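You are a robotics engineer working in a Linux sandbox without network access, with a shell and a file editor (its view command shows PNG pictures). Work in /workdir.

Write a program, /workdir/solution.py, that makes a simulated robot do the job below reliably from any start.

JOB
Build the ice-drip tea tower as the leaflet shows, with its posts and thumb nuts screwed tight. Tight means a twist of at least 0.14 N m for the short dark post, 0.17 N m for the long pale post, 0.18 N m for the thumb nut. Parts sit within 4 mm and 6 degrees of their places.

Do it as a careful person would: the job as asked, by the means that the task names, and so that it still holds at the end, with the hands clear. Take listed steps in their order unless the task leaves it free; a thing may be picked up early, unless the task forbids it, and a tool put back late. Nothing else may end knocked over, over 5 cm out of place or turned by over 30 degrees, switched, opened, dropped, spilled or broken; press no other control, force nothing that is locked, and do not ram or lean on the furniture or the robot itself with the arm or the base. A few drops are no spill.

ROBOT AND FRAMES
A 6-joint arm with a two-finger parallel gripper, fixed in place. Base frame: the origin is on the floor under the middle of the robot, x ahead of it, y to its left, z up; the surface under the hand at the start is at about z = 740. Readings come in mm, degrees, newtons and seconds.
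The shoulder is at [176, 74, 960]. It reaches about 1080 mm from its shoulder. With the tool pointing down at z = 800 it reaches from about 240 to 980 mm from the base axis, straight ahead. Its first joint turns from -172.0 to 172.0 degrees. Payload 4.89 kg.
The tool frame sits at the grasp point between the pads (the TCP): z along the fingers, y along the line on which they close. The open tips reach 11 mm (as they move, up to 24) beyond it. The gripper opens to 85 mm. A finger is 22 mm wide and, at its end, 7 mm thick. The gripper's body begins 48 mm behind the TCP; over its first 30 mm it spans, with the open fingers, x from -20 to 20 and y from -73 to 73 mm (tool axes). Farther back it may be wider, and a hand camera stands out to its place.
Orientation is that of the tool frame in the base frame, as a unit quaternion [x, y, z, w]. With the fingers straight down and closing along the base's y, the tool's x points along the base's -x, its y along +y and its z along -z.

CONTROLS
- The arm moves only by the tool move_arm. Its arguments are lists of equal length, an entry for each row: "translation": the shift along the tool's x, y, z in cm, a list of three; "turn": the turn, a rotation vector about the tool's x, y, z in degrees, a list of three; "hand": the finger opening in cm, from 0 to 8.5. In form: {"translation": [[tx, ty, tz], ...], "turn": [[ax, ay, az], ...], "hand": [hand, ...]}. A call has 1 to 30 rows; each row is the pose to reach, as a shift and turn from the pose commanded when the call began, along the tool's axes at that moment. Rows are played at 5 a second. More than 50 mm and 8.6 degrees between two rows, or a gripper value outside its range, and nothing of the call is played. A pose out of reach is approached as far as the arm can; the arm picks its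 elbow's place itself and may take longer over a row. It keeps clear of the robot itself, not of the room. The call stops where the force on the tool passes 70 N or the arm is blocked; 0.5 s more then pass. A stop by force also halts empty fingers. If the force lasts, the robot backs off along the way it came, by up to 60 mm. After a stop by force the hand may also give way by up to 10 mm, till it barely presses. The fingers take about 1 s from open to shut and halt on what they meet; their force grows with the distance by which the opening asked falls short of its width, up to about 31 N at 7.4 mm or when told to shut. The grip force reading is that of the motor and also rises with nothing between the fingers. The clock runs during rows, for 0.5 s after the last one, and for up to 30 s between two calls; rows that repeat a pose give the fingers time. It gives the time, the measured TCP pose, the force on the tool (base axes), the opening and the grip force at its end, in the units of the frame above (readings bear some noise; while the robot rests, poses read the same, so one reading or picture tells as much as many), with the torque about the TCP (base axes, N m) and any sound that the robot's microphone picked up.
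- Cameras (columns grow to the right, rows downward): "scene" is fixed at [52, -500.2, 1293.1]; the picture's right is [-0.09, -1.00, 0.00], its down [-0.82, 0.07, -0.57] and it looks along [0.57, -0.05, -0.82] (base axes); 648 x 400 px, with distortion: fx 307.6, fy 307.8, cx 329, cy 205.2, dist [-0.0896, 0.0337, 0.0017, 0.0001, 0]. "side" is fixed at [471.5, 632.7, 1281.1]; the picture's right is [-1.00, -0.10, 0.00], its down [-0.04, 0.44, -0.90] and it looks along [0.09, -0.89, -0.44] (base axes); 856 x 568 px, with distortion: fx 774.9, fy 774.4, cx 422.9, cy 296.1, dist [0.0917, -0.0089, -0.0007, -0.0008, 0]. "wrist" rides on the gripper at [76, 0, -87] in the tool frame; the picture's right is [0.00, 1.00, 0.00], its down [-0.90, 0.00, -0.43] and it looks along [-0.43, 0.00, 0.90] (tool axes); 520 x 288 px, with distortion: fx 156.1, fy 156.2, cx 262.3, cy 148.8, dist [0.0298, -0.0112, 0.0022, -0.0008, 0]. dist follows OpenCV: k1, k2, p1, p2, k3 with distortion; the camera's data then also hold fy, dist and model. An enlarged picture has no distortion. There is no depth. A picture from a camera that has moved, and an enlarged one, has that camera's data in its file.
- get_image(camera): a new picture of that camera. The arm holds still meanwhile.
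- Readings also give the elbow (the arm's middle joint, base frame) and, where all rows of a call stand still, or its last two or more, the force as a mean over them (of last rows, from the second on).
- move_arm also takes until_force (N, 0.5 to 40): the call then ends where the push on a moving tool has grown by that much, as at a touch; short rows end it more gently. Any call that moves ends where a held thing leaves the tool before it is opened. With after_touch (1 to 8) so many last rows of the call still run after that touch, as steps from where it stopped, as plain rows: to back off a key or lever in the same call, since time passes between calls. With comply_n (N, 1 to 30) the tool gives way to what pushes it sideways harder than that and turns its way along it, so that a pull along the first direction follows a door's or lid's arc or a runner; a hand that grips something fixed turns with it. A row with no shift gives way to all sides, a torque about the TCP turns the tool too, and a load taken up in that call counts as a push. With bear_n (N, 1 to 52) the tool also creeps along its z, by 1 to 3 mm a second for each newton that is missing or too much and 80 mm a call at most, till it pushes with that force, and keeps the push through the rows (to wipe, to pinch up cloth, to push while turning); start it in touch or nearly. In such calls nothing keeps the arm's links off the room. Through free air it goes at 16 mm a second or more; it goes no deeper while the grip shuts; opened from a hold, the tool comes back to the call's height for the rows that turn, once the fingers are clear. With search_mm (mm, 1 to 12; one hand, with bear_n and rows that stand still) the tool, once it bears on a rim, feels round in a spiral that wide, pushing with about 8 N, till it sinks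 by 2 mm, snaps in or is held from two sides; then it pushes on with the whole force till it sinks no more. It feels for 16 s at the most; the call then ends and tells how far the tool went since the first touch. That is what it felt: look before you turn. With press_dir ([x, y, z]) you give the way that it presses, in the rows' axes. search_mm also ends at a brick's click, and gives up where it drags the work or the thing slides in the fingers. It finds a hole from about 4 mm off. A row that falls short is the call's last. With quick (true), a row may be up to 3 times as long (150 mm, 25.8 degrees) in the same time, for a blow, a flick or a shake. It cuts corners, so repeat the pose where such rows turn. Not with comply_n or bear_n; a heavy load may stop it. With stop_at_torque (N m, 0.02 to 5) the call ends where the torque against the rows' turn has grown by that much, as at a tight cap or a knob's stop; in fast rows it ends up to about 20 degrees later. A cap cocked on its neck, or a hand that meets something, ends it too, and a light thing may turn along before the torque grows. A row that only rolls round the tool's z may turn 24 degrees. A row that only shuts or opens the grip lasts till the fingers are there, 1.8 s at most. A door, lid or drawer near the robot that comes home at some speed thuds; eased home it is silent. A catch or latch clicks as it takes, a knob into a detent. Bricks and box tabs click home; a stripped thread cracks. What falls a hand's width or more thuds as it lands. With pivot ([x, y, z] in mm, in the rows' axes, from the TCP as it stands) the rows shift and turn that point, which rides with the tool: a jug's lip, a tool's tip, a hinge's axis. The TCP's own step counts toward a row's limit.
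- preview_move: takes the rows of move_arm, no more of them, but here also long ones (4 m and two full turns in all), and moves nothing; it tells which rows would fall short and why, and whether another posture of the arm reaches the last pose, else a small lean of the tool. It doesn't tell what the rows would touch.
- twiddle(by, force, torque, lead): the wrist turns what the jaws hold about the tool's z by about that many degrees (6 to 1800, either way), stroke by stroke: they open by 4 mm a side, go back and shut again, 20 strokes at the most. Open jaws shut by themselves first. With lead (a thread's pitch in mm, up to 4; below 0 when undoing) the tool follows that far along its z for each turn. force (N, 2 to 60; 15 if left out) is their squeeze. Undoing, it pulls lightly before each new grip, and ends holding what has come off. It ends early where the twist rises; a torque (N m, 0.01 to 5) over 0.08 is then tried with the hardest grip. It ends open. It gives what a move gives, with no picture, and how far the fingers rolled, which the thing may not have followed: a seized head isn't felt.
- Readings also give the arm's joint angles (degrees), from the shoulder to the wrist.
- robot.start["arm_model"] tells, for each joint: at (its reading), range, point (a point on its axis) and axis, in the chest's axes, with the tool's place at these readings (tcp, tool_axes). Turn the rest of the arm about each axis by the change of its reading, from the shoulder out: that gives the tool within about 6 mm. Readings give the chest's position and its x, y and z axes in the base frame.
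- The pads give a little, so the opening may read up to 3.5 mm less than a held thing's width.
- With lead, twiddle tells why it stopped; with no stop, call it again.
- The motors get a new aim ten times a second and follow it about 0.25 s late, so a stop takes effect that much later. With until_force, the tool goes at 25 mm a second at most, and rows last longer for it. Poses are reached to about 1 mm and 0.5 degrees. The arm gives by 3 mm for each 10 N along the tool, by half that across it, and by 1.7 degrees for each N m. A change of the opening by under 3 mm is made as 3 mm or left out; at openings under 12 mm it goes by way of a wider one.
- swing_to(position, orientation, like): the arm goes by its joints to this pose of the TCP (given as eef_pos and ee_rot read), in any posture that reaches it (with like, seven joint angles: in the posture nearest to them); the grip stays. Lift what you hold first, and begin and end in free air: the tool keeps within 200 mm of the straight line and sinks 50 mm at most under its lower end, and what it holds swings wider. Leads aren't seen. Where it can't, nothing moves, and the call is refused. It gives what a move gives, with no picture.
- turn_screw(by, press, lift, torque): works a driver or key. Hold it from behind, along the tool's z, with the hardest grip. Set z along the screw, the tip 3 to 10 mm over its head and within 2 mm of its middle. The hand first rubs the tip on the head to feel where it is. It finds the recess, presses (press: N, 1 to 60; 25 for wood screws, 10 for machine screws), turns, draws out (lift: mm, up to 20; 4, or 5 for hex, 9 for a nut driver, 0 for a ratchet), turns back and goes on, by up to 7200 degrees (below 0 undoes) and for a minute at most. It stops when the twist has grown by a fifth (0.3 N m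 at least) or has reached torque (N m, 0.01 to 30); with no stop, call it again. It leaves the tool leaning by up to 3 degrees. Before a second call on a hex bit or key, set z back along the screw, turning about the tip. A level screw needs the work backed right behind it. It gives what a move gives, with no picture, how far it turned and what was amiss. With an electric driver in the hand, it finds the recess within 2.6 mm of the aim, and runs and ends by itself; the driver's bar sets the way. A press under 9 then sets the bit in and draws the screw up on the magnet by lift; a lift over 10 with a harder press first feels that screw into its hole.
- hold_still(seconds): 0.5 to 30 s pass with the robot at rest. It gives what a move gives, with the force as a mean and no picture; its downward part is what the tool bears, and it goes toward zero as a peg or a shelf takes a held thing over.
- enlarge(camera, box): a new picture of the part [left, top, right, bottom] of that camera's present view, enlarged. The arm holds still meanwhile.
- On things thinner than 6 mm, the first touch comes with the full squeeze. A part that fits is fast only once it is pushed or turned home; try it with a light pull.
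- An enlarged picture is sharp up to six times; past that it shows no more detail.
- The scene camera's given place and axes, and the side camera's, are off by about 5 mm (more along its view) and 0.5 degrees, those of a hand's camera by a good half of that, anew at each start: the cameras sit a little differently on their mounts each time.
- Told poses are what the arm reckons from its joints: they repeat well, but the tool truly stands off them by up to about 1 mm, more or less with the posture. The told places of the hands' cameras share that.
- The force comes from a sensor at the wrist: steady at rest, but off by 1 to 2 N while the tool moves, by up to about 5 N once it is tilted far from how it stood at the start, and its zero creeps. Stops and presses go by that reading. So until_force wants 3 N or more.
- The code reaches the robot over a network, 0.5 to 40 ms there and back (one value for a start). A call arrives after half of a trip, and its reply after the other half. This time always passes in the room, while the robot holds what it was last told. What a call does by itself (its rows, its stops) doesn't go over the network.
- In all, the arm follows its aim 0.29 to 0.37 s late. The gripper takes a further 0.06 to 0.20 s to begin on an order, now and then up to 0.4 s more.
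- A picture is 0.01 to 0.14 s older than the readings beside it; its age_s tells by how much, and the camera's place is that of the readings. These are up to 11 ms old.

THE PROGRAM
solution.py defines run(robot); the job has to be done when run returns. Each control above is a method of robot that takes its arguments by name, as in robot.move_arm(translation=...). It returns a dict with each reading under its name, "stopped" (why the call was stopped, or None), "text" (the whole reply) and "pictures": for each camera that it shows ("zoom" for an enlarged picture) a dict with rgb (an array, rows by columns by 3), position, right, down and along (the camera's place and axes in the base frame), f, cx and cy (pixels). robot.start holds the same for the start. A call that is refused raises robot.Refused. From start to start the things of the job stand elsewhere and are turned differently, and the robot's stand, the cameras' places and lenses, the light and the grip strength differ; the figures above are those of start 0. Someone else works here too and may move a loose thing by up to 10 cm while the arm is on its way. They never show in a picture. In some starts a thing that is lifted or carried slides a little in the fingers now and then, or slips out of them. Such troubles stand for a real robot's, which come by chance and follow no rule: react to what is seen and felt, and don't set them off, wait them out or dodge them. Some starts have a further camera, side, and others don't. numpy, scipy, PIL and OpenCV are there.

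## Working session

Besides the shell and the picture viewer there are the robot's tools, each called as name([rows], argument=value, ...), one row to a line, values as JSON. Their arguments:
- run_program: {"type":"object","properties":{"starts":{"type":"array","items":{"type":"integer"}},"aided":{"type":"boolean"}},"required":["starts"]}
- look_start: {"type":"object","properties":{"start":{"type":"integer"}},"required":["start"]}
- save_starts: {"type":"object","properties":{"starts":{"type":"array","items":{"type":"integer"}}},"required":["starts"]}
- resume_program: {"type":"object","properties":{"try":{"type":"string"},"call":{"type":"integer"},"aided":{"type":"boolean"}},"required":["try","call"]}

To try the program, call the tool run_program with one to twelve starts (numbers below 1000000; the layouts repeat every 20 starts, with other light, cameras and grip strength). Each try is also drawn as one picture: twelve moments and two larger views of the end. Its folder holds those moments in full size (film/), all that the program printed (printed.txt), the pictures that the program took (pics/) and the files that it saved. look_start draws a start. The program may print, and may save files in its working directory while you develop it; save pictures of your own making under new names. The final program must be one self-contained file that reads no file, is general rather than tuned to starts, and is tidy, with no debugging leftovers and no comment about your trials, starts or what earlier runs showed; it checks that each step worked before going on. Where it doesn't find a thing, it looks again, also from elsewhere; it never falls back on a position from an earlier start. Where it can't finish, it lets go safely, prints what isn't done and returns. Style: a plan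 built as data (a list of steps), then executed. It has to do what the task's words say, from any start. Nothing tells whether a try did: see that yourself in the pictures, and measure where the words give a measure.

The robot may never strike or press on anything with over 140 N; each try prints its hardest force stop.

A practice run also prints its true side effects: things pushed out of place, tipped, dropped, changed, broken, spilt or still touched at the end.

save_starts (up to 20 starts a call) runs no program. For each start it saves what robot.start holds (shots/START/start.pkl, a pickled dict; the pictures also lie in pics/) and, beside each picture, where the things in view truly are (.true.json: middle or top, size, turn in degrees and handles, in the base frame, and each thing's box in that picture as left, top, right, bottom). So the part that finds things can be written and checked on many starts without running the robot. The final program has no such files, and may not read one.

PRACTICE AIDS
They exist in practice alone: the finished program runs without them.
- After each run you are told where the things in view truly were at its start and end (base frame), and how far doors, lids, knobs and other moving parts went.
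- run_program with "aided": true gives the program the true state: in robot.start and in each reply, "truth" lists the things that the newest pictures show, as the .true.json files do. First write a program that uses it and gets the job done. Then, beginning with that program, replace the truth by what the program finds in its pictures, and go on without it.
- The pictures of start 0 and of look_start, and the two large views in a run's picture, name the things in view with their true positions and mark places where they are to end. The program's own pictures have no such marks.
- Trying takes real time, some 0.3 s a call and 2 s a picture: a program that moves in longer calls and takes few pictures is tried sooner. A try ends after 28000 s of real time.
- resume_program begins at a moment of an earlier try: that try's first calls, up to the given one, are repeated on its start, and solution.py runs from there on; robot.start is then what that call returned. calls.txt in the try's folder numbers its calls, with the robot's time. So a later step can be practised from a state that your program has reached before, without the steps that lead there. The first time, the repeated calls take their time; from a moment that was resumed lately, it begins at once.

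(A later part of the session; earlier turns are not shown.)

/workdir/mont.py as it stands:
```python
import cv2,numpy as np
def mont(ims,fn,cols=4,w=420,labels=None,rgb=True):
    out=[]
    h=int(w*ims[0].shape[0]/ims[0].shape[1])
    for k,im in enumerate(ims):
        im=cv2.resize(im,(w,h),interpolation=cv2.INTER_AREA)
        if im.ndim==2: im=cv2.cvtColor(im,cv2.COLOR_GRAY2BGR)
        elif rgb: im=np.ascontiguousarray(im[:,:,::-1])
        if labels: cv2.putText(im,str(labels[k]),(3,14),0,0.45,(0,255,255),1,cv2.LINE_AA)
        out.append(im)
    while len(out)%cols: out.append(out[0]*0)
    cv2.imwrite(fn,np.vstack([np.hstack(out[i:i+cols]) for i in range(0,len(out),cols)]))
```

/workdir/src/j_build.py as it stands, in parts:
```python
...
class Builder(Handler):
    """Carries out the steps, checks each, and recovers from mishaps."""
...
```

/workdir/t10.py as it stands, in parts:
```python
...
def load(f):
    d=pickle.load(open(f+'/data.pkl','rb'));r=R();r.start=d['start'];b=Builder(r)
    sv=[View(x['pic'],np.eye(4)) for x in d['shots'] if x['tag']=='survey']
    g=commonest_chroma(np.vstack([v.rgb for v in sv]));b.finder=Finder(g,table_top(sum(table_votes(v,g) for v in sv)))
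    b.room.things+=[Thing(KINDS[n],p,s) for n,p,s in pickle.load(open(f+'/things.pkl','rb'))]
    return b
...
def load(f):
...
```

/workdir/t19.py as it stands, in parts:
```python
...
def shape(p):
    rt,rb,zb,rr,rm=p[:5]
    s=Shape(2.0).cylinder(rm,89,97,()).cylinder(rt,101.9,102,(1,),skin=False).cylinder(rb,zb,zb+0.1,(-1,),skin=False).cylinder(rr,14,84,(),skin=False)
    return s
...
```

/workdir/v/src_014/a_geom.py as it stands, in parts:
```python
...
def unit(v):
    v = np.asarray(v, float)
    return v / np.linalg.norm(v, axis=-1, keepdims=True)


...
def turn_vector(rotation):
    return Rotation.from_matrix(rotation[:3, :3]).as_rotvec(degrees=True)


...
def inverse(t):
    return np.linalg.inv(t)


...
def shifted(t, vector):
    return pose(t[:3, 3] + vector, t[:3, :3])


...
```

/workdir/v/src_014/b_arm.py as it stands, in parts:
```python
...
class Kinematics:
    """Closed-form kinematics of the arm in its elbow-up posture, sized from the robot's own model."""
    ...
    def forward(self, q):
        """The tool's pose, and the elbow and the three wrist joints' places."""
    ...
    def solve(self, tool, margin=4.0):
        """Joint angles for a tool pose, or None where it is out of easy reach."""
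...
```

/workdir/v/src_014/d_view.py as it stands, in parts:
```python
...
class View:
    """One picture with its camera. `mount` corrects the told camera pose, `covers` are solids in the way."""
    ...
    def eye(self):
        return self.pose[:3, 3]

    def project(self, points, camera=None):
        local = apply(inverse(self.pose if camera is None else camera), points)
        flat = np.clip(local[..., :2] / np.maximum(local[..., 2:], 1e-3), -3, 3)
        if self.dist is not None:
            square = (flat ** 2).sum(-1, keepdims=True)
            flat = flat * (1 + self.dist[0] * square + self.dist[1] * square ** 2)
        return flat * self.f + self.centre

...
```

```bash
cd /workdir && grep -n "c1[2-5][0-9] " runs/015_start43/log.txt | cut -c1-260 | head -120; ls runs/015_start43
```

```text
98:[ 283.4 c121 p44]     confirm view44 True <dark post [ 406.1 -310.1  752.5] tilt90 s0.79> moved [0.2 0.3 0. ] 0.1 TRUE d[ 0.9 -0.9 -0.5] tilt90
99:[ 285.5 c122 p44]     . move 7 hand 48.9 {'until_force': 5}   [ 387.1 -303.7  768.4] F [-1.1  0.9 -0.2] op 49.2 0.0 
100:[ 285.5 c123 p45]     confirm view45 True <dark post [ 406.3 -310.1  752.5] tilt90 s0.79> moved [0.2 0.  0. ] -0.2 TRUE d[ 0.7 -0.9 -0.5] tilt90
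101:[ 287.7 c124 p45]     . move 1 hand 19.9    [ 387.  -303.7  768.5] F [-0.9  0.8 -0.2] op 28.8 42.7 
102:[ 287.7 c124 p45]  < take True 
103:[ 289.0 c125 p45]  > park (T[  16.  -528.3  752.5],T[  20. -480.  740.],T[  20. -600.  740.],T[ -60. -540.  740.],T[  60. -700.  740.],T[700. 180. 740.])
104:[ 294.5 c128 p46]     track view46 change [-0.1 -0.6 -0. ] [-0.3 -0.2] sup 0.86 z36.8 tilt90.0 TRUE d[ 1.   0.2 -0.8] tilt90
105:[ 297.8 c130 p46]     . move 14 hand 19.9 {'until_force': 4} stopped in row 9: TOUCH  [  19.4 -500.6  769.1] F [-1.  -1.   0.1] op 28.8 41.7 
106:[ 299.3 c131 p46]     . move 1 hand 30.9    [  19.4 -500.7  769.1] F [-1.1 -1.4 -0.4] op 31.2 0.1 
107:[ 300.4 c132 p46]     . move 1 hand 40.9    [  19.4 -500.7  769.1] F [-1.  -1.2 -0.4] op 41.5 0.1 
108:[ 302.0 c133 p46]  > choose second dark post
109:[ 302.0 c133 p46]  < choose (<grasp dark post yaw265 lean36 skew54 open49 along0>,T[   0. -480.  740.]) 
110:[ 302.0 c133 p46]  > take <grasp dark post yaw265 lean36 skew54 open49 along0>
111:[ 303.3 c135 p47]     confirm view47 True <dark post [  20.7 -480.   752.5] tilt90 s0.86> moved [ 0.7 -0.   0. ] -0.3 TRUE d[ 1.3  0.  -0.5] tilt90
112:[ 305.1 c137 p48]     confirm view48 True <dark post [  21.  -479.7  752.5] tilt90 s0.72> moved [0.3 0.3 0. ] 0.0 TRUE d[ 1.  -0.3 -0.5] tilt90
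113:[ 306.0 c138 p48]     . move 16 hand 48.9 {'until_force': 5}   [  18.7 -483.7  841.3] F [-0.3  0.4  0.4] op 49.2 0.0 
114:[ 306.0 c138 p48]  < take False 
115:[ 306.0 c138 p48]  > find_again <dark post [  21.  -479.7  752.5] tilt90 s0.72>
116:[ 306.9 c139 p48]   > look_for <<run_path>.Kind object at 0x7fecd97d78a0> [  21.02 -479.73  752.5 ] (T[  16.7 -528.   752.5]) 170
117:[ 308.7 c143 p50]      locate dark post (view49,view50) <dark post [  20.6 -479.3  752.5] tilt90 s0.68> TRUE d[ 1.4 -0.7 -0.5] tilt90
118:[ 308.7 c143 p50]   < look_for True 
119:[ 308.7 c143 p50]  > choose second dark post
120:[ 308.7 c143 p50]  < choose (<grasp dark post yaw265 lean36 skew54 open49 along0>,T[   0. -480.  740.]) 
121:[ 308.7 c143 p50]  > take <grasp dark post yaw265 lean36 skew54 open49 along0>
122:[ 310.2 c145 p51]     confirm view51 True <dark post [  21.  -479.7  752.5] tilt90 s0.72> moved [ 0.4 -0.3  0. ] -0.2 TRUE d[ 1.  -0.3 -0.5] tilt90
123:[ 311.1 c147 p52]     confirm view52 True <dark post [  21.  -479.7  752.5] tilt90 s0.73> moved [-0. -0.  0.] 0.0 TRUE d[ 1.  -0.3 -0.5] tilt90
124:[ 312.0 c148 p52]     . move 16 hand 48.9 {'until_force': 5}   [  18.7 -483.7  841.4] F [-0.1  0.3  0.4] op 49.2 0.1 
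125:[ 312.0 c148 p52]  < take False 
126:[ 312.0 c148 p52]  > find_again <dark post [  21.  -479.7  752.5] tilt90 s0.73>
127:[ 312.9 c149 p52]   > look_for <<run_path>.Kind object at 0x7fecd97d78a0> [  21.   -479.71  752.5 ] (T[  16.7 -528.   752.5]) 170
128:[ 314.7 c153 p54]      locate dark post (view53,view54) <dark post [  20.6 -479.4  752.5] tilt90 s0.67> TRUE d[ 1.4 -0.6 -0.5] tilt90
129:[ 314.7 c153 p54]   < look_for True 
130:[ 314.7 c153 p54]  > choose second dark post
131:[ 314.7 c153 p54]  < choose (<grasp dark post yaw265 lean36 skew54 open49 along0>,T[   0. -480.  740.]) 
132:[ 314.7 c153 p54]  > take <grasp dark post yaw265 lean36 skew54 open49 along0>
133:[ 316.2 c155 p55]     confirm view55 True <dark post [  21.  -479.7  752.5] tilt90 s0.74> moved [ 0.4 -0.3  0. ] -0.2 TRUE d[ 1.  -0.3 -0.5] tilt90
134:[ 317.2 c157 p56]     confirm view56 True <dark post [  21.  -479.7  752.5] tilt90 s0.76> moved [-0.  -0.1  0. ] 0.0 TRUE d[ 1.  -0.3 -0.5] tilt90
135:[ 318.1 c158 p56]     . move 16 hand 48.9 {'until_force': 5}   [  18.7 -483.7  841.3] F [-0.5  0.5  0.2] op 49.2 0.0 
136:[ 318.1 c158 p56]  < take False 
137:[ 318.1 c158 p56]  > find_again <dark post [  21.  -479.7  752.5] tilt90 s0.76>
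138:[ 319.0 c159 p56]   > look_for <<run_path>.Kind object at 0x7fecd97d78a0> [  21.01 -479.72  752.5 ] (T[  16.7 -528.   752.5]) 170
calls.txt
film
film.png
log.txt
pics
printed.txt
solution.py
start.pkl
state_47.pkl
state_92.pkl
views
```

```bash
cd /workdir && cat dev.py sh.py t9.py t10.py lg.sh ed.py xb.sh x2.py; ls shots | head -30; ls shots/0 shots/0/pics
```

```text
import pickle,glob,sys,time,json,os
from mont import mont
for f in sorted(glob.glob('/workdir/src/[a-y]_*.py')): exec(compile(open(f).read(),f,'exec'))
np.set_printoptions(precision=2,suppress=True,linewidth=170)
NAMES={'tower base':'base','glass beaker':'beaker','tower shelf':'shelf','seat ring':'ring','leaf funnel':'leaf funnel','leaf basket':'basket','drip plate':'plate','ice funnel':'ice funnel','funnel lid':'lid','valve needle':'needle','short dark post':'dark post','long pale post':'pale post','thumb nut':'nut'}
def draw(view,items,zoom=1,crop=None):
    im=(255*np.clip(view.rgb/255*1.3,0,1)).astype(np.uint8)
    im=cv2.resize(im,None,fx=zoom,fy=zoom,interpolation=cv2.INTER_CUBIC)
    for sh,T in items:
        p,uv,n=view.outline(sh,T)
        for q in uv[view.inside(uv,0)]:
            q=(q+0.5)*zoom-0.5
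            cv2.circle(im,(int(q[0]*16),int(q[1]*16)),10,(0,255,0),-1,cv2.LINE_AA,4)
    if crop:
        c=(view.project(crop[0])+0.5)*zoom;r=crop[1]*view.scale(crop[0])*zoom
        im=cv2.getRectSubPix(im,(int(2*r),int(2*r)),tuple(map(float,c)))
    return im
def tpose(t):
    n=NAMES[t['name']]
    return n,pose([*t['centre'][:2],t['foot_top_z'][0]],turn(Z*t['yaw']))
def loadview(run,n):
    d=pickle.load(open(f'/workdir/runs/{run}/views/{n:03d}.pkl','rb'));st=d['state'];T=d['told']
    pic=dict(rgb=cv2.imdecode(d['rgb'],1),position=T[:3,3],right=T[:3,0],down=T[:3,1],along=T[:3,2],f=d['f'],cx=d['centre'][0],cy=d['centre'][1])
    v=View(pic,st['mount'],d['covers']);v.raw=pic['rgb'];v.st=st;v.tool=st['tool']
    v.things=[Thing(KINDS[n],p,s) for n,p,s in st['things']]
    v.held=None if st['held'] is None else v.things[st['held']]
    if v.held: v.held.place=st['tool']@st['hold']
    return v
def show(run,ns,fn='v/a.png',cols=2,w=800,overlay=True,gain=1.5):
    ims=[]
    for n in ns:
        v=loadview(run,n);z=2
        im=cv2.resize((255*np.clip(v.raw/255*gain,0,1)**0.85).astype(np.uint8),None,fx=z,fy=z,interpolation=cv2.INTER_CUBIC)
        for t in v.things if overlay else ():
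            if apply(inverse(v.pose),t.middle)[2]<20: continue
            p,uv,_=v.outline(t.shape,t.place,[s for o in v.things if o is not t for s in o.solids])
            for q in uv[v.inside(uv,0)]:
                q=(q+0.5)*z-0.5;cv2.circle(im,(int(q[0]*16),int(q[1]*16)),20,(0,255,0),-1,cv2.LINE_AA,4)
        ims.append(im)
    mont(ims,fn,cols=cols,w=w,labels=list(ns))
from dev import *
a=sys.argv[2:];ov='-n' not in a;a=[x for x in a if x!='-n'];cols=2 if len(a)<=6 else 3
show(sys.argv[1],[int(x) for x in a],cols=cols,w=1600//cols,overlay=ov)
from t10 import *
for f in sys.argv[1:]:
    b=load(f)
    b.built['base']=b.room.named('base')[0];out=[];t0=time.time()
    for step in PLAN:
        loose=[p for p in b.room.named(step.name) if p not in b.built.values()]
        if not loose: out.append(step.name+' missing');break
        o='';b.part=None
        for i in range(4):
            try: gr,pl=b.choose(step)
            except Trouble: o+=' NOWAY';part=loose[0];break
            part=gr.part
            to=b.seat_of(step) if pl is None else pl
            o+=f' {"D" if pl is None else "L" if pl[2,2]<.9 else "P"}{gr.lean},{gr.skew:.0f}'+(f',a{gr.along}' if gr.along else '')+f'/{gr.cost:.0f}/{b.placing(part,gr.hold,to,gr.width)[1]//10*10:.0f}'
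            if pl is None:break
            part.place=pl
        part.place=b.seat_of(step);b.built[step.label]=part
        o=o.replace(' D0,0/0/0','')
        if step.torque:
            # twiddle sweep
            g=GRIPS[step.name];worst=-99
            for yaw in range(0,360,20):
                tool=pose(part.place[:3,3]+Z*(g.station+tip_reach(g.width)-g.depth),hand_axes(yaw))
                pts=apply(tool,np.vstack(hand_points(40)))
                worst=max(worst,-min(clearance(pts,t.solids).min() for t in b.room.apart_from(part) if t not in b.built.values()))
            if worst>-15: o+=f' SWEEP{-worst:.0f}'
        if o: out.append(step.name[:6]+o)
    print(f[-7:],round(time.time()-t0),' | '.join(out),flush=True)
from dev import *
class R: pass
def load(f):
    d=pickle.load(open(f+'/data.pkl','rb'));r=R();r.start=d['start'];b=Builder(r)
    sv=[View(x['pic'],np.eye(4)) for x in d['shots'] if x['tag']=='survey']
    g=commonest_chroma(np.vstack([v.rgb for v in sv]));b.finder=Finder(g,table_top(sum(table_votes(v,g) for v in sv)))
    b.room.things+=[Thing(KINDS[n],p,s) for n,p,s in pickle.load(open(f+'/things.pkl','rb'))]
    return b
def why(b,g):
    if b.kin.solve(g.tool) is None: return 'ik'
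    pads,body=(apply(g.tool,p) for p in hand_points(round(g.width+12)))
    o=[]
    for t in b.room.things:
        if t is g.part:
            if needed_rise(body,[t],2,2)>0:o.append('self')
        else:
            if needed_rise(body,[t],2.5,6)>0:o.append('b:'+t.name)
            if needed_rise(pads,[t],2.5,.5)>0:o.append('p:'+t.name)
    if len(o)>10:o=['table']
    if b.room.arm_rise(g.tool,b.room.things)>0:o.append('arm')
    if b.kin.solve(b.lifted(g.tool,g.width+12,g.part,g.hold)) is None:o.append('liftik')
    return ','.join(o) or 'OK'
if __name__=='__main__':
  for f,n in (('21','dark post'),('25','dark post'),('35','leaf funnel'),('32','shelf'),('32','ice funnel'),('36','ice funnel'),('37','leaf funnel'),('39','nut')):
    b=load('runs/006_start'+f)
    for p in b.room.named(n):
        az=b.azimuth(p.middle)
        print(f,n,'r',round(flat_distance(p.middle,b.kin.origin)),'axis rel',round(wrap(bearing(p.place[:3,2 if n!='shelf' else 0])-az)),[(round(wrap(g.yaw-az)),g.lean,round(g.skew),why(b,g)) for c,g in b.grasps(p,58)][:14 if n!='nut' else 3])

_load=load
def load(f):
    S=sorted(glob.glob(f+'/state_*.pkl'),key=lambda p:int(p.split('_')[-1][:-4]))
    if not S: return _load(f)
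    class R: pass
    r=R();r.start=pickle.load(open(f+'/start.pkl','rb'));b=Builder(r);st=pickle.load(open(S[0],'rb'))
    b.room.things+=[Thing(KINDS[n],p,s) for n,p,s in st['things']]
    b.finder=Finder(st['grey'],np.unpackbits(st['cells'])[:GRID[...,0].size].reshape(GRID.shape[:2])>0)
    return b
#!/bin/bash
# lg.sh RUN : only the noteworthy lines
python3 - "$@" <<'P'
import sys,re
for run in sys.argv[1:]:
    print('==',run);step=''
    for l in open(f'/workdir/runs/{run}/log.txt'):
        s=re.sub(r' +',' ',re.sub(r'^\[ *(\d+)\.\d (c\d+) p\d+\] +',r'\1 \2 ',l.rstrip()))
        if m:=re.search(r'> put (.*)',l): step=m[1].strip();continue
        nums=lambda t:[abs(float(x)) for x in t.split()]
        show=any(k in l for k in ('TROUBLE','INJECT','> recover','> centre','> find_again','locate ','Error','File ','search_mm','left the tool',' False','thud','crack','blocked'))
        if (m:=re.search(r'TRUE d\[(.*?)\]',l)) and max(nums(m[1]))>2.2: show=True
        if m:=re.search(r'change \[(.*?)\] \[(.*?)\] sup (\S+)',l): show|=max(nums(m[1]))>2 or max(nums(m[2]))>2 or float(m[3])<0.5
        if m:=re.search(r'base moved \[(.*?)\] (\S+)',l): show|=max(nums(m[1]))>5
        if m:=re.search(r'member \S+ [a-z ]+ (\S+) on base',l): show|=float(m[1])<0.55
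        if m:=re.search(r'confirm.* s(0\.\d+)>',l): show|=float(m[1])<0.42
        if m:=re.search(r'< choose.*lean(-?\d+) skew(\d+)',l): show|=int(m[2])>14 and 'dark' not in step
        if 'twiddle' in l: show='stopped' in l and 'torque asked' not in l or "-1800" in l
        if show:
            s=re.sub(r"\{'bear_n.*?\} ",'SEARCH ',s).replace('it sank and bears again, or is held from two sides','sank')
            print(f'{step[:12]}:',s[:190])
P
import glob
def _p(p): return p if '/' in p or p.endswith('.py') else glob.glob(f'/workdir/src/{p}*')[0]
def sub(p,a,b,count=1):
    p=_p(p); s=open(p).read(); assert a in s,(p,a); open(p,'w').write(s.replace(a,b,count))
def between(p,a,b,new):
    p=_p(p); s=open(p).read(); i=s.index(a); j=s.index(b,i) if b else len(s); open(p,'w').write(s[:i]+new+s[j:])
#!/bin/bash
# xb.sh exp.py : sources + experiment
cd /workdir
(cat src/[a-y]_*.py; echo; cat $1) > solution.py; python3 -m py_compile solution.py
import pickle
np.set_printoptions(precision=2, suppress=True, linewidth=200)
def run(robot):
    R='/workdir/runs/011_start26/'
    robot.start.update({k: v for k, v in pickle.load(open(R+'start.pkl', 'rb')).items() if k not in robot.start or k in ('pictures', 'arm_model')})
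    b = Builder(robot); arm = b.arm
    st = pickle.load(open(R+'state_77.pkl', 'rb'))
    b.room.things += [Thing(KINDS[n], p, s) for n, p, s in st['things']]
    b.built = {k: b.room.things[i] for k, i in st['built'].items()}
    b.camera.mount[:] = st['mount']; b.camera.bias = st['bias']; b.camera.on_tool = st['on_tool']
    post, base = b.built['first dark post'], b.built['base']
    post.place = pose(apply(base.place, [75, 0, 24]), turn(Z * bearing(post.place[:3, 0])))
    f = open('log.txt', 'w')
    yaw = min(grasp_yaws(post, 0), key=lambda y: abs(wrap(y - bearing(base.place[:3, 0]))))
    g = Grasp(post, yaw, 0)
    b.travel(shifted(g.tool, Z * 70), 45); arm.move(g.tool, step=10)
    def look():
        v = b.camera.frame(apply(base.place, base.shape.corners), 5)
        base.place = refine(base.shape, base.place, [v], [2, 2, 0, 0, 0, 3], covers=post.solids, reaches=(6, 4) + REACHES)
        return bearing(base.place[:3, 0])
    y0 = look()
    arm.play([arm.aim], 16); t0 = arm.aim.copy()
    def rep(tag, pic=False):
        r = arm.reply
        print(tag, 'roll', turn_vector(inverse(t0) @ arm.tool)[2].round(1), 'Tz', r['wrist_torque'][2], 'F', arm.force, 'op', arm.opening, r.get('sound', ''), 'base %.2f' % (look() - y0) if pic else '', file=f, flush=True)
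    rep('shut', True)
    for a in list(range(1, 13)) + list(range(11, -14, -1)):
        arm.play([t0 @ pose(rotation=turn(Z * a))] * 2); rep(a, a % 3 == 0)
0
1
10
11
12
13
14
15
16
17
18
19
2
3
4
5
6
7
8
9
shots/0:
pics
start.pkl

shots/0/pics:
000_scene.json
000_scene.png
000_scene.true.json
000_side.json
000_side.png
000_side.true.json
000_wrist.json
000_wrist.png
000_wrist.true.json
```

```bash
cd /workdir && sed -n 130,140p runs/015_start43/calls.txt | cut -c1-300; grep -n "TROUBLE\|Refus\|row 1" runs/015_start43/log.txt runs/015_start43/printed.txt | cut -c1-250 | head; tail -12 runs/015_start43/log.txt | cut -c1-220; python3 - <<'P'
import pickle,numpy as np
s=pickle.load(open('/workdir/runs/015_start43/start.pkl','rb'))
print({k:v for k,v in s.items() if k not in('pictures','truth','text')})
P
```

```text
130 297.8 s move_arm
131 299.3 s move_arm
132 300.4 s move_arm
133 302.0 s move_arm
134 303.3 s move_arm
135 303.3 s enlarge
136 305.1 s move_arm
137 305.1 s enlarge
138 306.0 s move_arm
139 306.9 s move_arm
140 307.8 s move_arm
runs/015_start43/log.txt:43:[  96.0 c60 p26]     . move 15 hand 19.9 {'until_force': 4} stopped in row 10: TOUCH  [ 689.  -289.3  802.2] F [0.6 1.6 1.6] op 28.8 41.7 
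runs/015_start43/log.txt:85:[ 251.5 c103 p38]   !! TROUBLE the arm was stopped (the held thing left the tool)
runs/015_start43/log.txt:174:[ 338.9 c193 p70]  !! TROUBLE the dark post cannot be taken upright
runs/015_start43/printed.txt:3:second dark post: row 1 steps farther than a row can; nothing moved
runs/015_start43/printed.txt:4:second dark post: row 1 steps farther than a row can; nothing moved
runs/015_start43/printed.txt:5:second dark post: row 1 steps farther than a row can; nothing moved
[ 336.3 c188 p68]  < take False 
[ 336.3 c188 p68]  > find_again <dark post [  21.  -479.7  752.5] tilt90 s0.75>
[ 337.1 c189 p68]   > look_for <<run_path>.Kind object at 0x7fecd97d78a0> [  21.   -479.73  752.5 ] (T[  16.7 -528.   752.5]) 170
[ 338.9 c193 p70]      locate dark post (view69,view70) <dark post [  20.7 -479.3  752.5] tilt90 s0.66> TRUE d[ 1.3 -0.7 -0.5] tilt90
[ 338.9 c193 p70]   < look_for True 
[ 338.9 c193 p70]  !! TROUBLE the dark post cannot be taken upright
[ 338.9 c193 p70] > recover second dark post
[ 340.6 c194 p70]    . move 1 hand 61.2    [  18.7 -483.7  841.3] F [-0.4  0.3  0.5] op 61.6 0.1 
[ 343.4 c198 p71] > recover second dark post
[ 344.7 c199 p71]    . move 1 hand 73.6    [  18.7 -483.7  841.3] F [-0.4  0.5  0.6] op 73.6 0.0 
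[ 347.4 c203 p72] > recover second dark post
[ 348.5 c204 p72]    . move 1 hand 85.0    [  18.7 -483.7  841.4] F [-0.4  0.4  0. ] op 85.2 0.1 
{'stopped': None, 't': 0.0, 'eef_pos': [560.1, -9.6, 1067.4], 'ee_rot': [0.0, 1.0, -0.002, 0.0], 'force': [0.0, 0.0, 0.0], 'wrist_torque': [0.0, 0.0, 0.0], 'opening': 85.2, 'gripper_force': 0.0, 'joint angles': [-16.6, -0.4, 0.0, 101.5, 101.2, 90.2, -16.6], 'elbow': [59.0, 7.9, 1385.0], 'chest position': [0.0, 0.0, 960.0], 'chest axes': [[1.0, 0.0, 0.0], [0.0, 1.0, 0.0], [0.0, 0.0, 1.0]], 'arm_model': {'at': [-16.57, -0.39, 0.0, 101.5, 101.19, 90.15, -16.58], 'range': [[-170.0, 170.0], [-95.0, 112.0], [0.0, 0.0], [2.0, 164.0], [-66.0, 273.0], [-170.0, 170.0], [-175.0, 175.0]], 'point': [[60.0, 0.0, 0.0], [99.4, 132.3, 0.0], [99.4, 132.3, 0.0], [59.2, 7.5, 425.0], [427.9, -102.2, 349.5], [464.1, 19.6, 349.5], [560.0, -9.2, 249.6]], 'axis': [[0.0, 0.0, 1.0], [0.2852, 0.9585, 0.0], [0.0, 0.0, 0.0], [0.2852, 0.9585, 0.0], [-0.2852, -0.9585, 0.0], [-0.9585, 0.2852, -0.0015], [0.0006, -0.003, -1.0]], 'slides': [False, False, False, False, False, False, False], 'tcp': [560.1, -9.7, 107.6], 'tool_axes': [[-1.0, -0.0002, -0.0006], [-0.0002, 1.0, -0.003], [0.0006, -0.003, -1.0]]}}
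```

View /workdir/runs/015_start43/film.png

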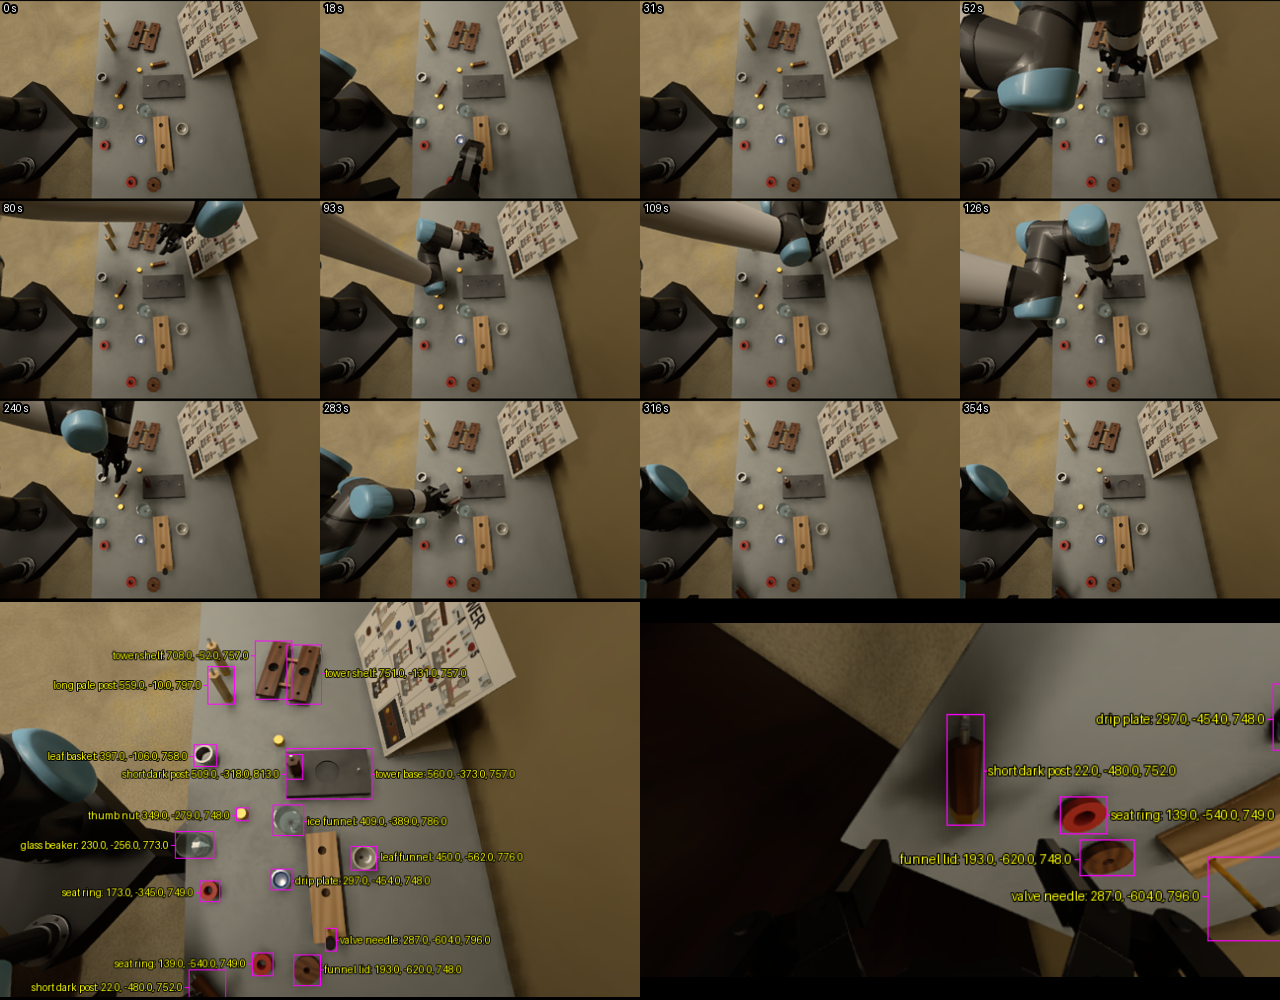

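```bash
cd /workdir && cat > x3.py <<'P'
import pickle
np.set_printoptions(precision=2, suppress=True, linewidth=200)
def run(robot):
    R='/workdir/runs/015_start43/'
    print(robot.start['text'][:900])
    robot.start.update({k: v for k, v in pickle.load(open(R+'start.pkl', 'rb')).items() if k not in robot.start or k in ('pictures', 'arm_model')})
    print('scene', robot.start['pictures']['scene']['position'])
    b = Builder(robot); arm = b.arm
    print('my joints', b.kin.solve(arm.tool, -3))
    def rows(poses):
        steps = [inverse(arm.tool) @ p for p in poses]
        return dict(translation=[(s[:3, 3] / 10).tolist() for s in steps], turn=[turn_vector(s).tolist() for s in steps], hand=[4.9] * len(steps))
    for name, d in (('down', -Z), ('up', Z), ('x', X), ('-x', -X), ('y', Y), ('-y', -Y)):
        r = robot.preview_move(**rows([shifted(arm.tool, d * s) for s in (10, 20, 40)]))
        print(name, r['text'][:400].replace('\n', ' | '), [k for k in r])
    r = robot.move_arm(**rows([shifted(arm.tool, -Z * s) for s in (5, 10, 15)]))
    print(r['text'][:900], list(r))
P
./xb.sh x3.py; python3 - <<'P'
import pickle,glob
for f in sorted(glob.glob('/workdir/shots/*/start.pkl'),key=lambda f:int(f.split('/')[-2])):
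    s=pickle.load(open(f,'rb'));print(f.split('/')[-2],s['pictures']['scene']['position'],s['eef_pos'],s['arm_model']['point'][0],s['chest position'])
P
```

```text
0 [  52.  -500.2 1293.1] [461.2, -380.2, 1011.9] [60.0, 0.0, 0.0] [-0.1, -0.0, 960.0]
1 [  52.1 -650.7 1453.2] [434.0, -229.1, 993.7] [60.0, 0.0, 0.0] [-0.0, 0.1, 960.0]
2 [ 398.9 -649.6 1452.6] [205.6, -498.0, 1079.6] [60.0, 0.0, 0.0] [-0.1, 0.2, 959.9]
3 [  52.3 -500.3 1293.4] [531.8, -8.9, 987.0] [60.0, 0.0, 0.0] [-0.0, -0.1, 960.0]
4 [  52.1 -499.5 1452.4] [560.2, 9.7, 1087.6] [60.0, 0.0, 0.0] [-0.1, 0.0, 960.2]
5 [  52.3 -649.2 1453.5] [603.4, 119.8, 1082.6] [60.0, 0.0, 0.0] [-0.1, 0.1, 959.9]
6 [  51.4 -648.8 1452.9] [548.3, -34.4, 984.7] [60.0, 0.0, 0.0] [0.1, -0.2, 960.1]
7 [ 400.6 -500.5 1292.6] [441.6, -164.7, 1044.3] [60.0, 0.0, 0.0] [-0.0, 0.0, 960.1]
8 [ 221.2 -500.2 1292.6] [516.9, 217.3, 985.0] [60.0, 0.0, 0.0] [-0.1, 0.0, 960.1]
9 [ 221.8 -500.7 1293. ] [449.5, -135.1, 1047.8] [60.0, 0.0, 0.0] [0.0, 0.2, 960.0]
10 [  51.7 -648.9 1453. ] [568.6, -157.9, 1015.9] [60.0, 0.0, 0.0] [0.1, -0.1, 960.0]
11 [  52.8 -650.1 1293.9] [568.7, -246.1, 1057.5] [60.0, 0.0, 0.0] [0.1, 0.1, 960.1]
12 [ 221.6 -499.3 1292.9] [555.6, 73.6, 990.6] [60.0, 0.0, 0.0] [0.0, 0.1, 960.2]
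13 [ 400.9 -499.5 1452.6] [596.1, -132.0, 1069.0] [60.0, 0.0, 0.0] [0.1, 0.0, 960.2]
14 [ 400.7 -649.1 1452.7] [276.0, -436.8, 1092.6] [60.0, 0.0, 0.0] [-0.0, 0.1, 960.1]
15 [ 400.4 -499.9 1452.5] [265.4, -421.1, 1016.8] [60.0, 0.0, 0.0] [-0.1, -0.1, 960.0]
16 [  52.2 -500.6 1293.3] [524.1, -326.0, 1042.4] [60.0, 0.0, 0.0] [-0.0, 0.0, 960.2]
17 [ 400.6 -500.2 1292.5] [311.6, -391.7, 990.7] [60.0, 0.0, 0.0] [-0.2, -0.2, 960.0]
18 [ 220.9 -649.3 1452.6] [158.6, -619.5, 1078.5] [60.0, 0.0, 0.0] [0.1, -0.0, 960.0]
19 [ 399.8 -499.9 1292.4] [251.5, -385.5, 1022.6] [60.0, 0.0, 0.0] [0.1, 0.0, 960.1]
```

resume_program(try="015_start43", call=134, aided=true)

```text
start 43: the program ran to its end; ended at 304 s after 7 calls; force stops 0; side effects: none; picture: runs/016_start43/film.png
truly, at the start (base frame, mm): tower base middle [560.0, -373.0, 757.0], turned -48.0 degrees; glass beaker middle [230.0, -256.0, 773.0], turned -12.0 degrees; tower shelf middle [708.0, -52.0, 757.0], turned -152.0 degrees; seat ring middle [139.0, -540.0, 749.0], turned -96.0 degrees; tower shelf middle [751.0, -131.0, 757.0], turned -152.0 degrees; seat ring middle [173.0, -345.0, 749.0], turned -67.0 degrees; leaf funnel middle [450.0, -562.0, 776.0], turned 80.0 degrees; leaf basket middle [397.0, -106.0, 758.0], turned -84.0 degrees; drip plate middle [297.0, -454.0, 748.0], turned -84.0 degrees; ice funnel middle [409.0, -389.0, 786.0], turned -42.0 degrees; funnel lid middle [193.0, -620.0, 748.0], turned 150.0 degrees; valve needle middle [287.0, -604.0, 796.0], turned -135.0 degrees; short dark post middle [644.0, -277.0, 752.0], turned -37.0 degrees; long pale post middle [559.0, -10.0, 797.0], turned -145.0 degrees; thumb nut middle [350.0, -280.0, 748.0], turned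 30.0 degrees; short dark post middle [417.0, -220.0, 752.0], turned 12.0 degrees
truly, at the end (base frame, mm): tower base middle [560.0, -373.0, 757.0], turned -48.0 degrees; glass beaker middle [230.0, -256.0, 773.0], turned -12.0 degrees; tower shelf middle [708.0, -52.0, 757.0], turned -152.0 degrees; seat ring middle [139.0, -540.0, 749.0], turned -96.0 degrees; tower shelf middle [751.0, -131.0, 757.0], turned -152.0 degrees; seat ring middle [173.0, -345.0, 749.0], turned -67.0 degrees; leaf funnel middle [450.0, -562.0, 776.0], turned 80.0 degrees; leaf basket middle [397.0, -106.0, 758.0], turned -84.0 degrees; drip plate middle [297.0, -454.0, 748.0], turned -84.0 degrees; ice funnel middle [409.0, -389.0, 786.0], turned -42.0 degrees; funnel lid middle [193.0, -620.0, 748.0], turned 150.0 degrees; valve needle middle [287.0, -604.0, 796.0], turned -135.0 degrees; short dark post middle [509.0, -318.0, 813.0], turned 110.0 degrees; long pale post middle [559.0, -10.0, 797.0], turned -145.0 degrees; thumb nut middle [349.0, -279.0, 748.0], turned 30.0 degrees; short dark post middle [22.0, -480.0, 752.0], turned -5.0 degrees
t: 303.3
eef_pos: [16.8, -504.0, 892.7]
ee_rot: [0.73, 0.664, 0.125, -0.104]
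force: [-1.0, -0.4, -0.5]
wrist_torque: [0.06, -0.18, -0.05]
opening: 49.6
gripper_force: 0.2
joint angles: [-108.6, 19.3, 0.0, 102.7, 103.6, 93.4, -12.6]
elbow: [22.0, -135.0, 1361.1]
out of reach, approached as far as the arm can: row 2 (row 2: the arm would meet the robot's body; short by 6.0 mm and 10.0 degrees)
joints allow a turn about the tool's z of: [180.0, -160.0]
chest position: [0.0, 0.0, 960.0]
chest axes: [[1.0, 0.0, 0.0], [0.0, 1.0, 0.0], [0.0, 0.0, 1.0]]
scene [ 400.6 -499.5 1292.6]
my joints [-108.59   19.29  102.69  103.57   93.4   -12.62]
down would fall short: row 1, 2, 3 (row 1: the arm would meet the robot's body; short by 10.0 mm and 0.0 degrees; no clear posture reaches the last pose from here; it does with the tool turned by [1.0, 14.0, 5.0] degrees about the base axes) ['stopped', 'text', 'would fall short', 'truth', 'pictures']
up every row is in reach ['stopped', 'text', 'every row is in reach', 'truth', 'pictures']
x every row is in reach ['stopped', 'text', 'every row is in reach', 'truth', 'pictures']
-x would fall short: row 1, 2, 3 (row 1: the arm would meet the robot's body; short by 10.0 mm and 0.0 degrees; no clear posture reaches the last pose from here; it does with the tool turned by [1.0, 14.0, 5.0] degrees about the base axes) ['stopped', 'text', 'would fall short', 'truth', 'pictures']
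y every row is in reach ['stopped', 'text', 'every row is in reach', 'truth', 'pictures']
-y every row is in reach ['stopped', 'text', 'every row is in reach', 'truth', 'pictures']
t: 304.2
eef_pos: [16.9, -503.9, 892.7]
ee_rot: [0.73, 0.664, 0.125, -0.104]
force: [-1.1, -0.4, -0.4]
wrist_torque: [0.06, -0.18, -0.05]
opening: 49.6
gripper_force: 0.1
joint angles: [-108.6, 19.3, 0.0, 102.7, 103.6, 93.4, -12.6]
elbow: [22.0, -135.0, 1361.1]
out of reach, approached as far as the arm can: row 1 (row 1: the arm would meet the robot's body; short by 4.0 mm and 0.0 degrees)
joints allow a turn about the tool's z of: [180.0, -160.0]
chest position: [0.0, 0.0, 960.0]
chest axes: [[1.0, 0.0, 0.0], [0.0, 1.0, 0.0], [0.0, 0.0, 1.0]] ['stopped', 'text', 't', 'eef_pos', 'ee_rot', 'force', 'wrist_torque', 'opening', 'gripper_force', 'joint angles', 'elbow', 'out of reach, approached as far as the arm can', "joints allow a turn about the tool's z of", 'chest position', 'chest axes', 'truth', 'pictures']
```

```bash
cd /workdir && ls shots/*/pics/000_side.png | wc -l && python3 - <<'P'
import cv2,glob
from mont import mont
fs=sorted(glob.glob('shots/*/pics/000_side.png'),key=lambda f:int(f.split('/')[1]))[:6]
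mont([cv2.imread(f)[...,::-1] for f in fs],'v/a.png',cols=3,w=560,labels=[f.split('/')[1] for f in fs])
P
```

```text
20
```

View /workdir/v/a.png

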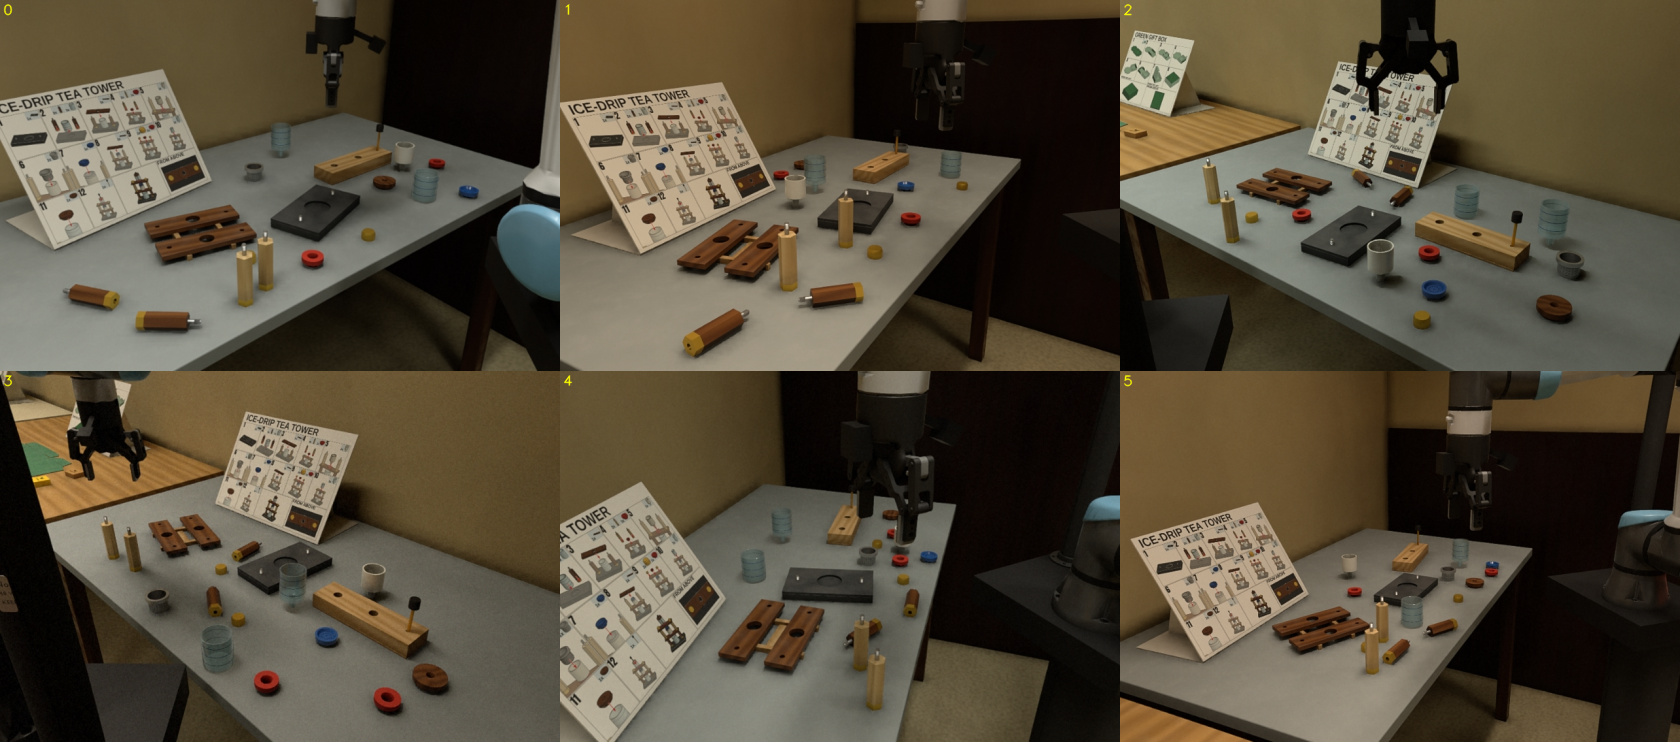

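```bash
cd /workdir && python3 - <<'P'
import cv2,glob,pickle,numpy as np
from mont import mont
ims=[];L=[]
for f in ['runs/015_start43/start.pkl']+sorted(glob.glob('runs/01[345]*/start.pkl'))+sorted(glob.glob('shots/*/start.pkl')):
    s=pickle.load(open(f,'rb'));p=s['pictures']['scene']
    d=np.array([-100,-200,850])-p['position'];x,y,z=(d@np.array(p[k]) for k in('right','down','along'))
    if z>0 and abs(x/z)<1.05 and abs(y/z)<0.65 and f not in L:
        ims.append((255*(p['rgb']/255)**0.55).astype(np.uint8));L.append(f);print(f,p['position'],p['along'])
mont(ims[:4],'v/a.png',cols=2,w=800,labels=L[:4])
P
```

```text
runs/013_start52/start.pkl [  50.2 -647.8 1453.2] [ 0.0423  0.6018 -0.7975]
runs/013_start56/start.pkl [ 219.9 -648.8 1452.7] [-0.0167  0.3262 -0.9451]
runs/014_start44/start.pkl [ 220.8 -499.2 1452.6] [ 0.2311  0.2202 -0.9477]
runs/014_start47/start.pkl [  51.5 -498.7 1453.1] [ 0.4303  0.3454 -0.834 ]
runs/015_start46/start.pkl [ 220.2 -649.2 1452.6] [ 0.0711  0.2412 -0.9679]
runs/015_start50/start.pkl [ 399.8 -499.6 1452.5] [-0.0495  0.133  -0.9899]
shots/10/start.pkl [  51.7 -648.9 1453. ] [ 0.4769  0.3179 -0.8194]
shots/18/start.pkl [ 220.9 -649.3 1452.6] [ 0.2502  0.1912 -0.9491]
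shots/2/start.pkl [ 398.9 -649.6 1452.6] [-0.305   0.1093 -0.9461]
shots/6/start.pkl [  51.4 -648.8 1452.9] [ 0.3839  0.3314 -0.8618]
```

View /workdir/v/a.png

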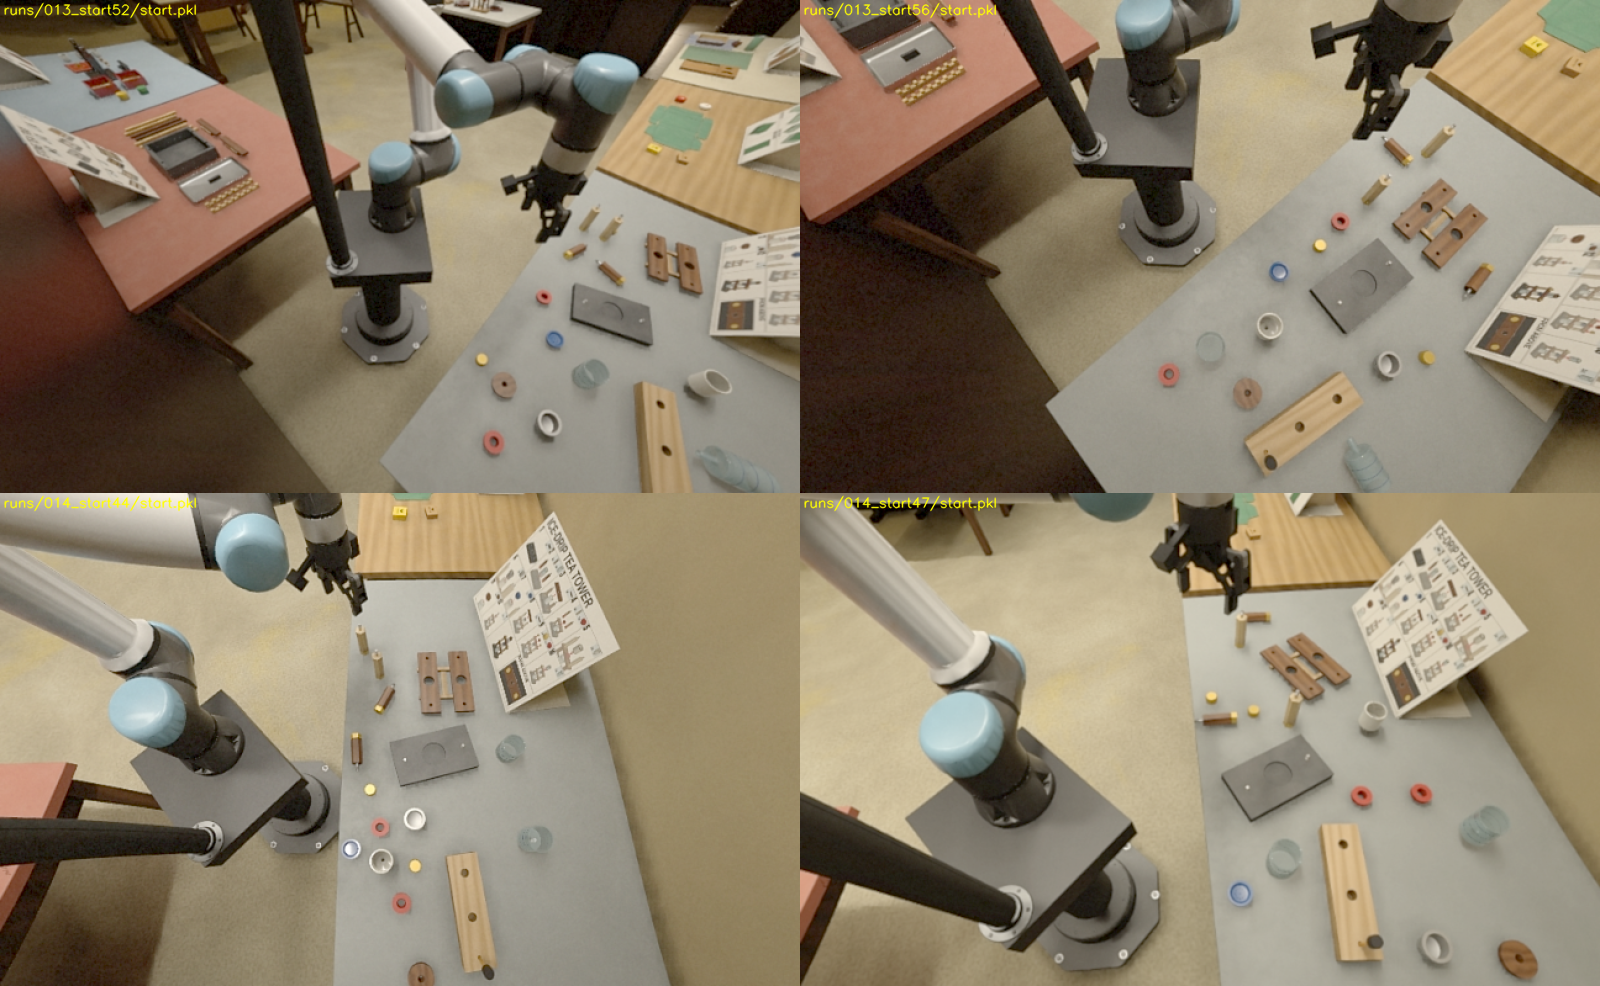

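```bash
cd /workdir && cat > t30.py <<'P'
from dev import *
fs=['runs/013_start52','runs/013_start56','runs/014_start44','runs/014_start47']
ps=[pickle.load(open(f+'/start.pkl','rb'))['pictures']['scene'] for f in fs]
def tri(pix):
    A=[];b=[]
    for p,uv in zip(ps,pix):
        if uv is None: continue
        uv=np.array(uv,float)*p['rgb'].shape[1]/800
        K=np.array([[p['f'],0,p['cx']],[0,p['f'],p['cy']],[0,0,1]])
        x,y=cv2.undistortPoints(uv.reshape(1,1,2),K,np.array(p['dist']))[0,0]
        d=unit(x*np.array(p['right'])+y*np.array(p['down'])+np.array(p['along']));M=np.eye(3)-np.outer(d,d)
        A.append(M);b.append(M@p['position'])
    return np.linalg.lstsq(np.vstack(A),np.concatenate(b),rcond=None)[0]
print('mast',tri([(343,262),(288,150),(205,350),(208,419)]))
print('front right',tri([(431,272),(395,167),(303,285),(335,331)]))
print('back right',tri([(327,272),(262,165),(215,369),(213,453)]))
print('front left',tri([(425,192),(400,60),(221,198),(222,240)]))
p=ps[0]
v=View(p,np.eye(4))
for z in (800,1000,1200,1300): print(z,v.project(np.array([-30,-160,z]))*800/648)
k=Kinematics(pickle.load(open('runs/015_start43/start.pkl','rb')))
print(k.forward([-108.59,19.29,102.69,103.57,93.4,-12.62])[1], k.offset,k.elbow_offset)
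P
python3 t30.py
```

```text
mast [ -74.43 -194.84  829.25]
front right [ 162.81 -235.14  819.66]
back right [ -97.21 -248.11  850.57]
front left [162.46  74.82 833.95]
800 [365.24 257.1 ]
1000 [355.4  204.35]
1200 [340.08 119.74]
1300 [328.77  56.01]
[[  21.84 -135.3  1361.16]
 [ -84.17 -450.48 1153.54]
 [  36.27 -490.99 1153.54]
 [   6.02 -580.93 1121.95]] 134.03592 6.960590000000001
```

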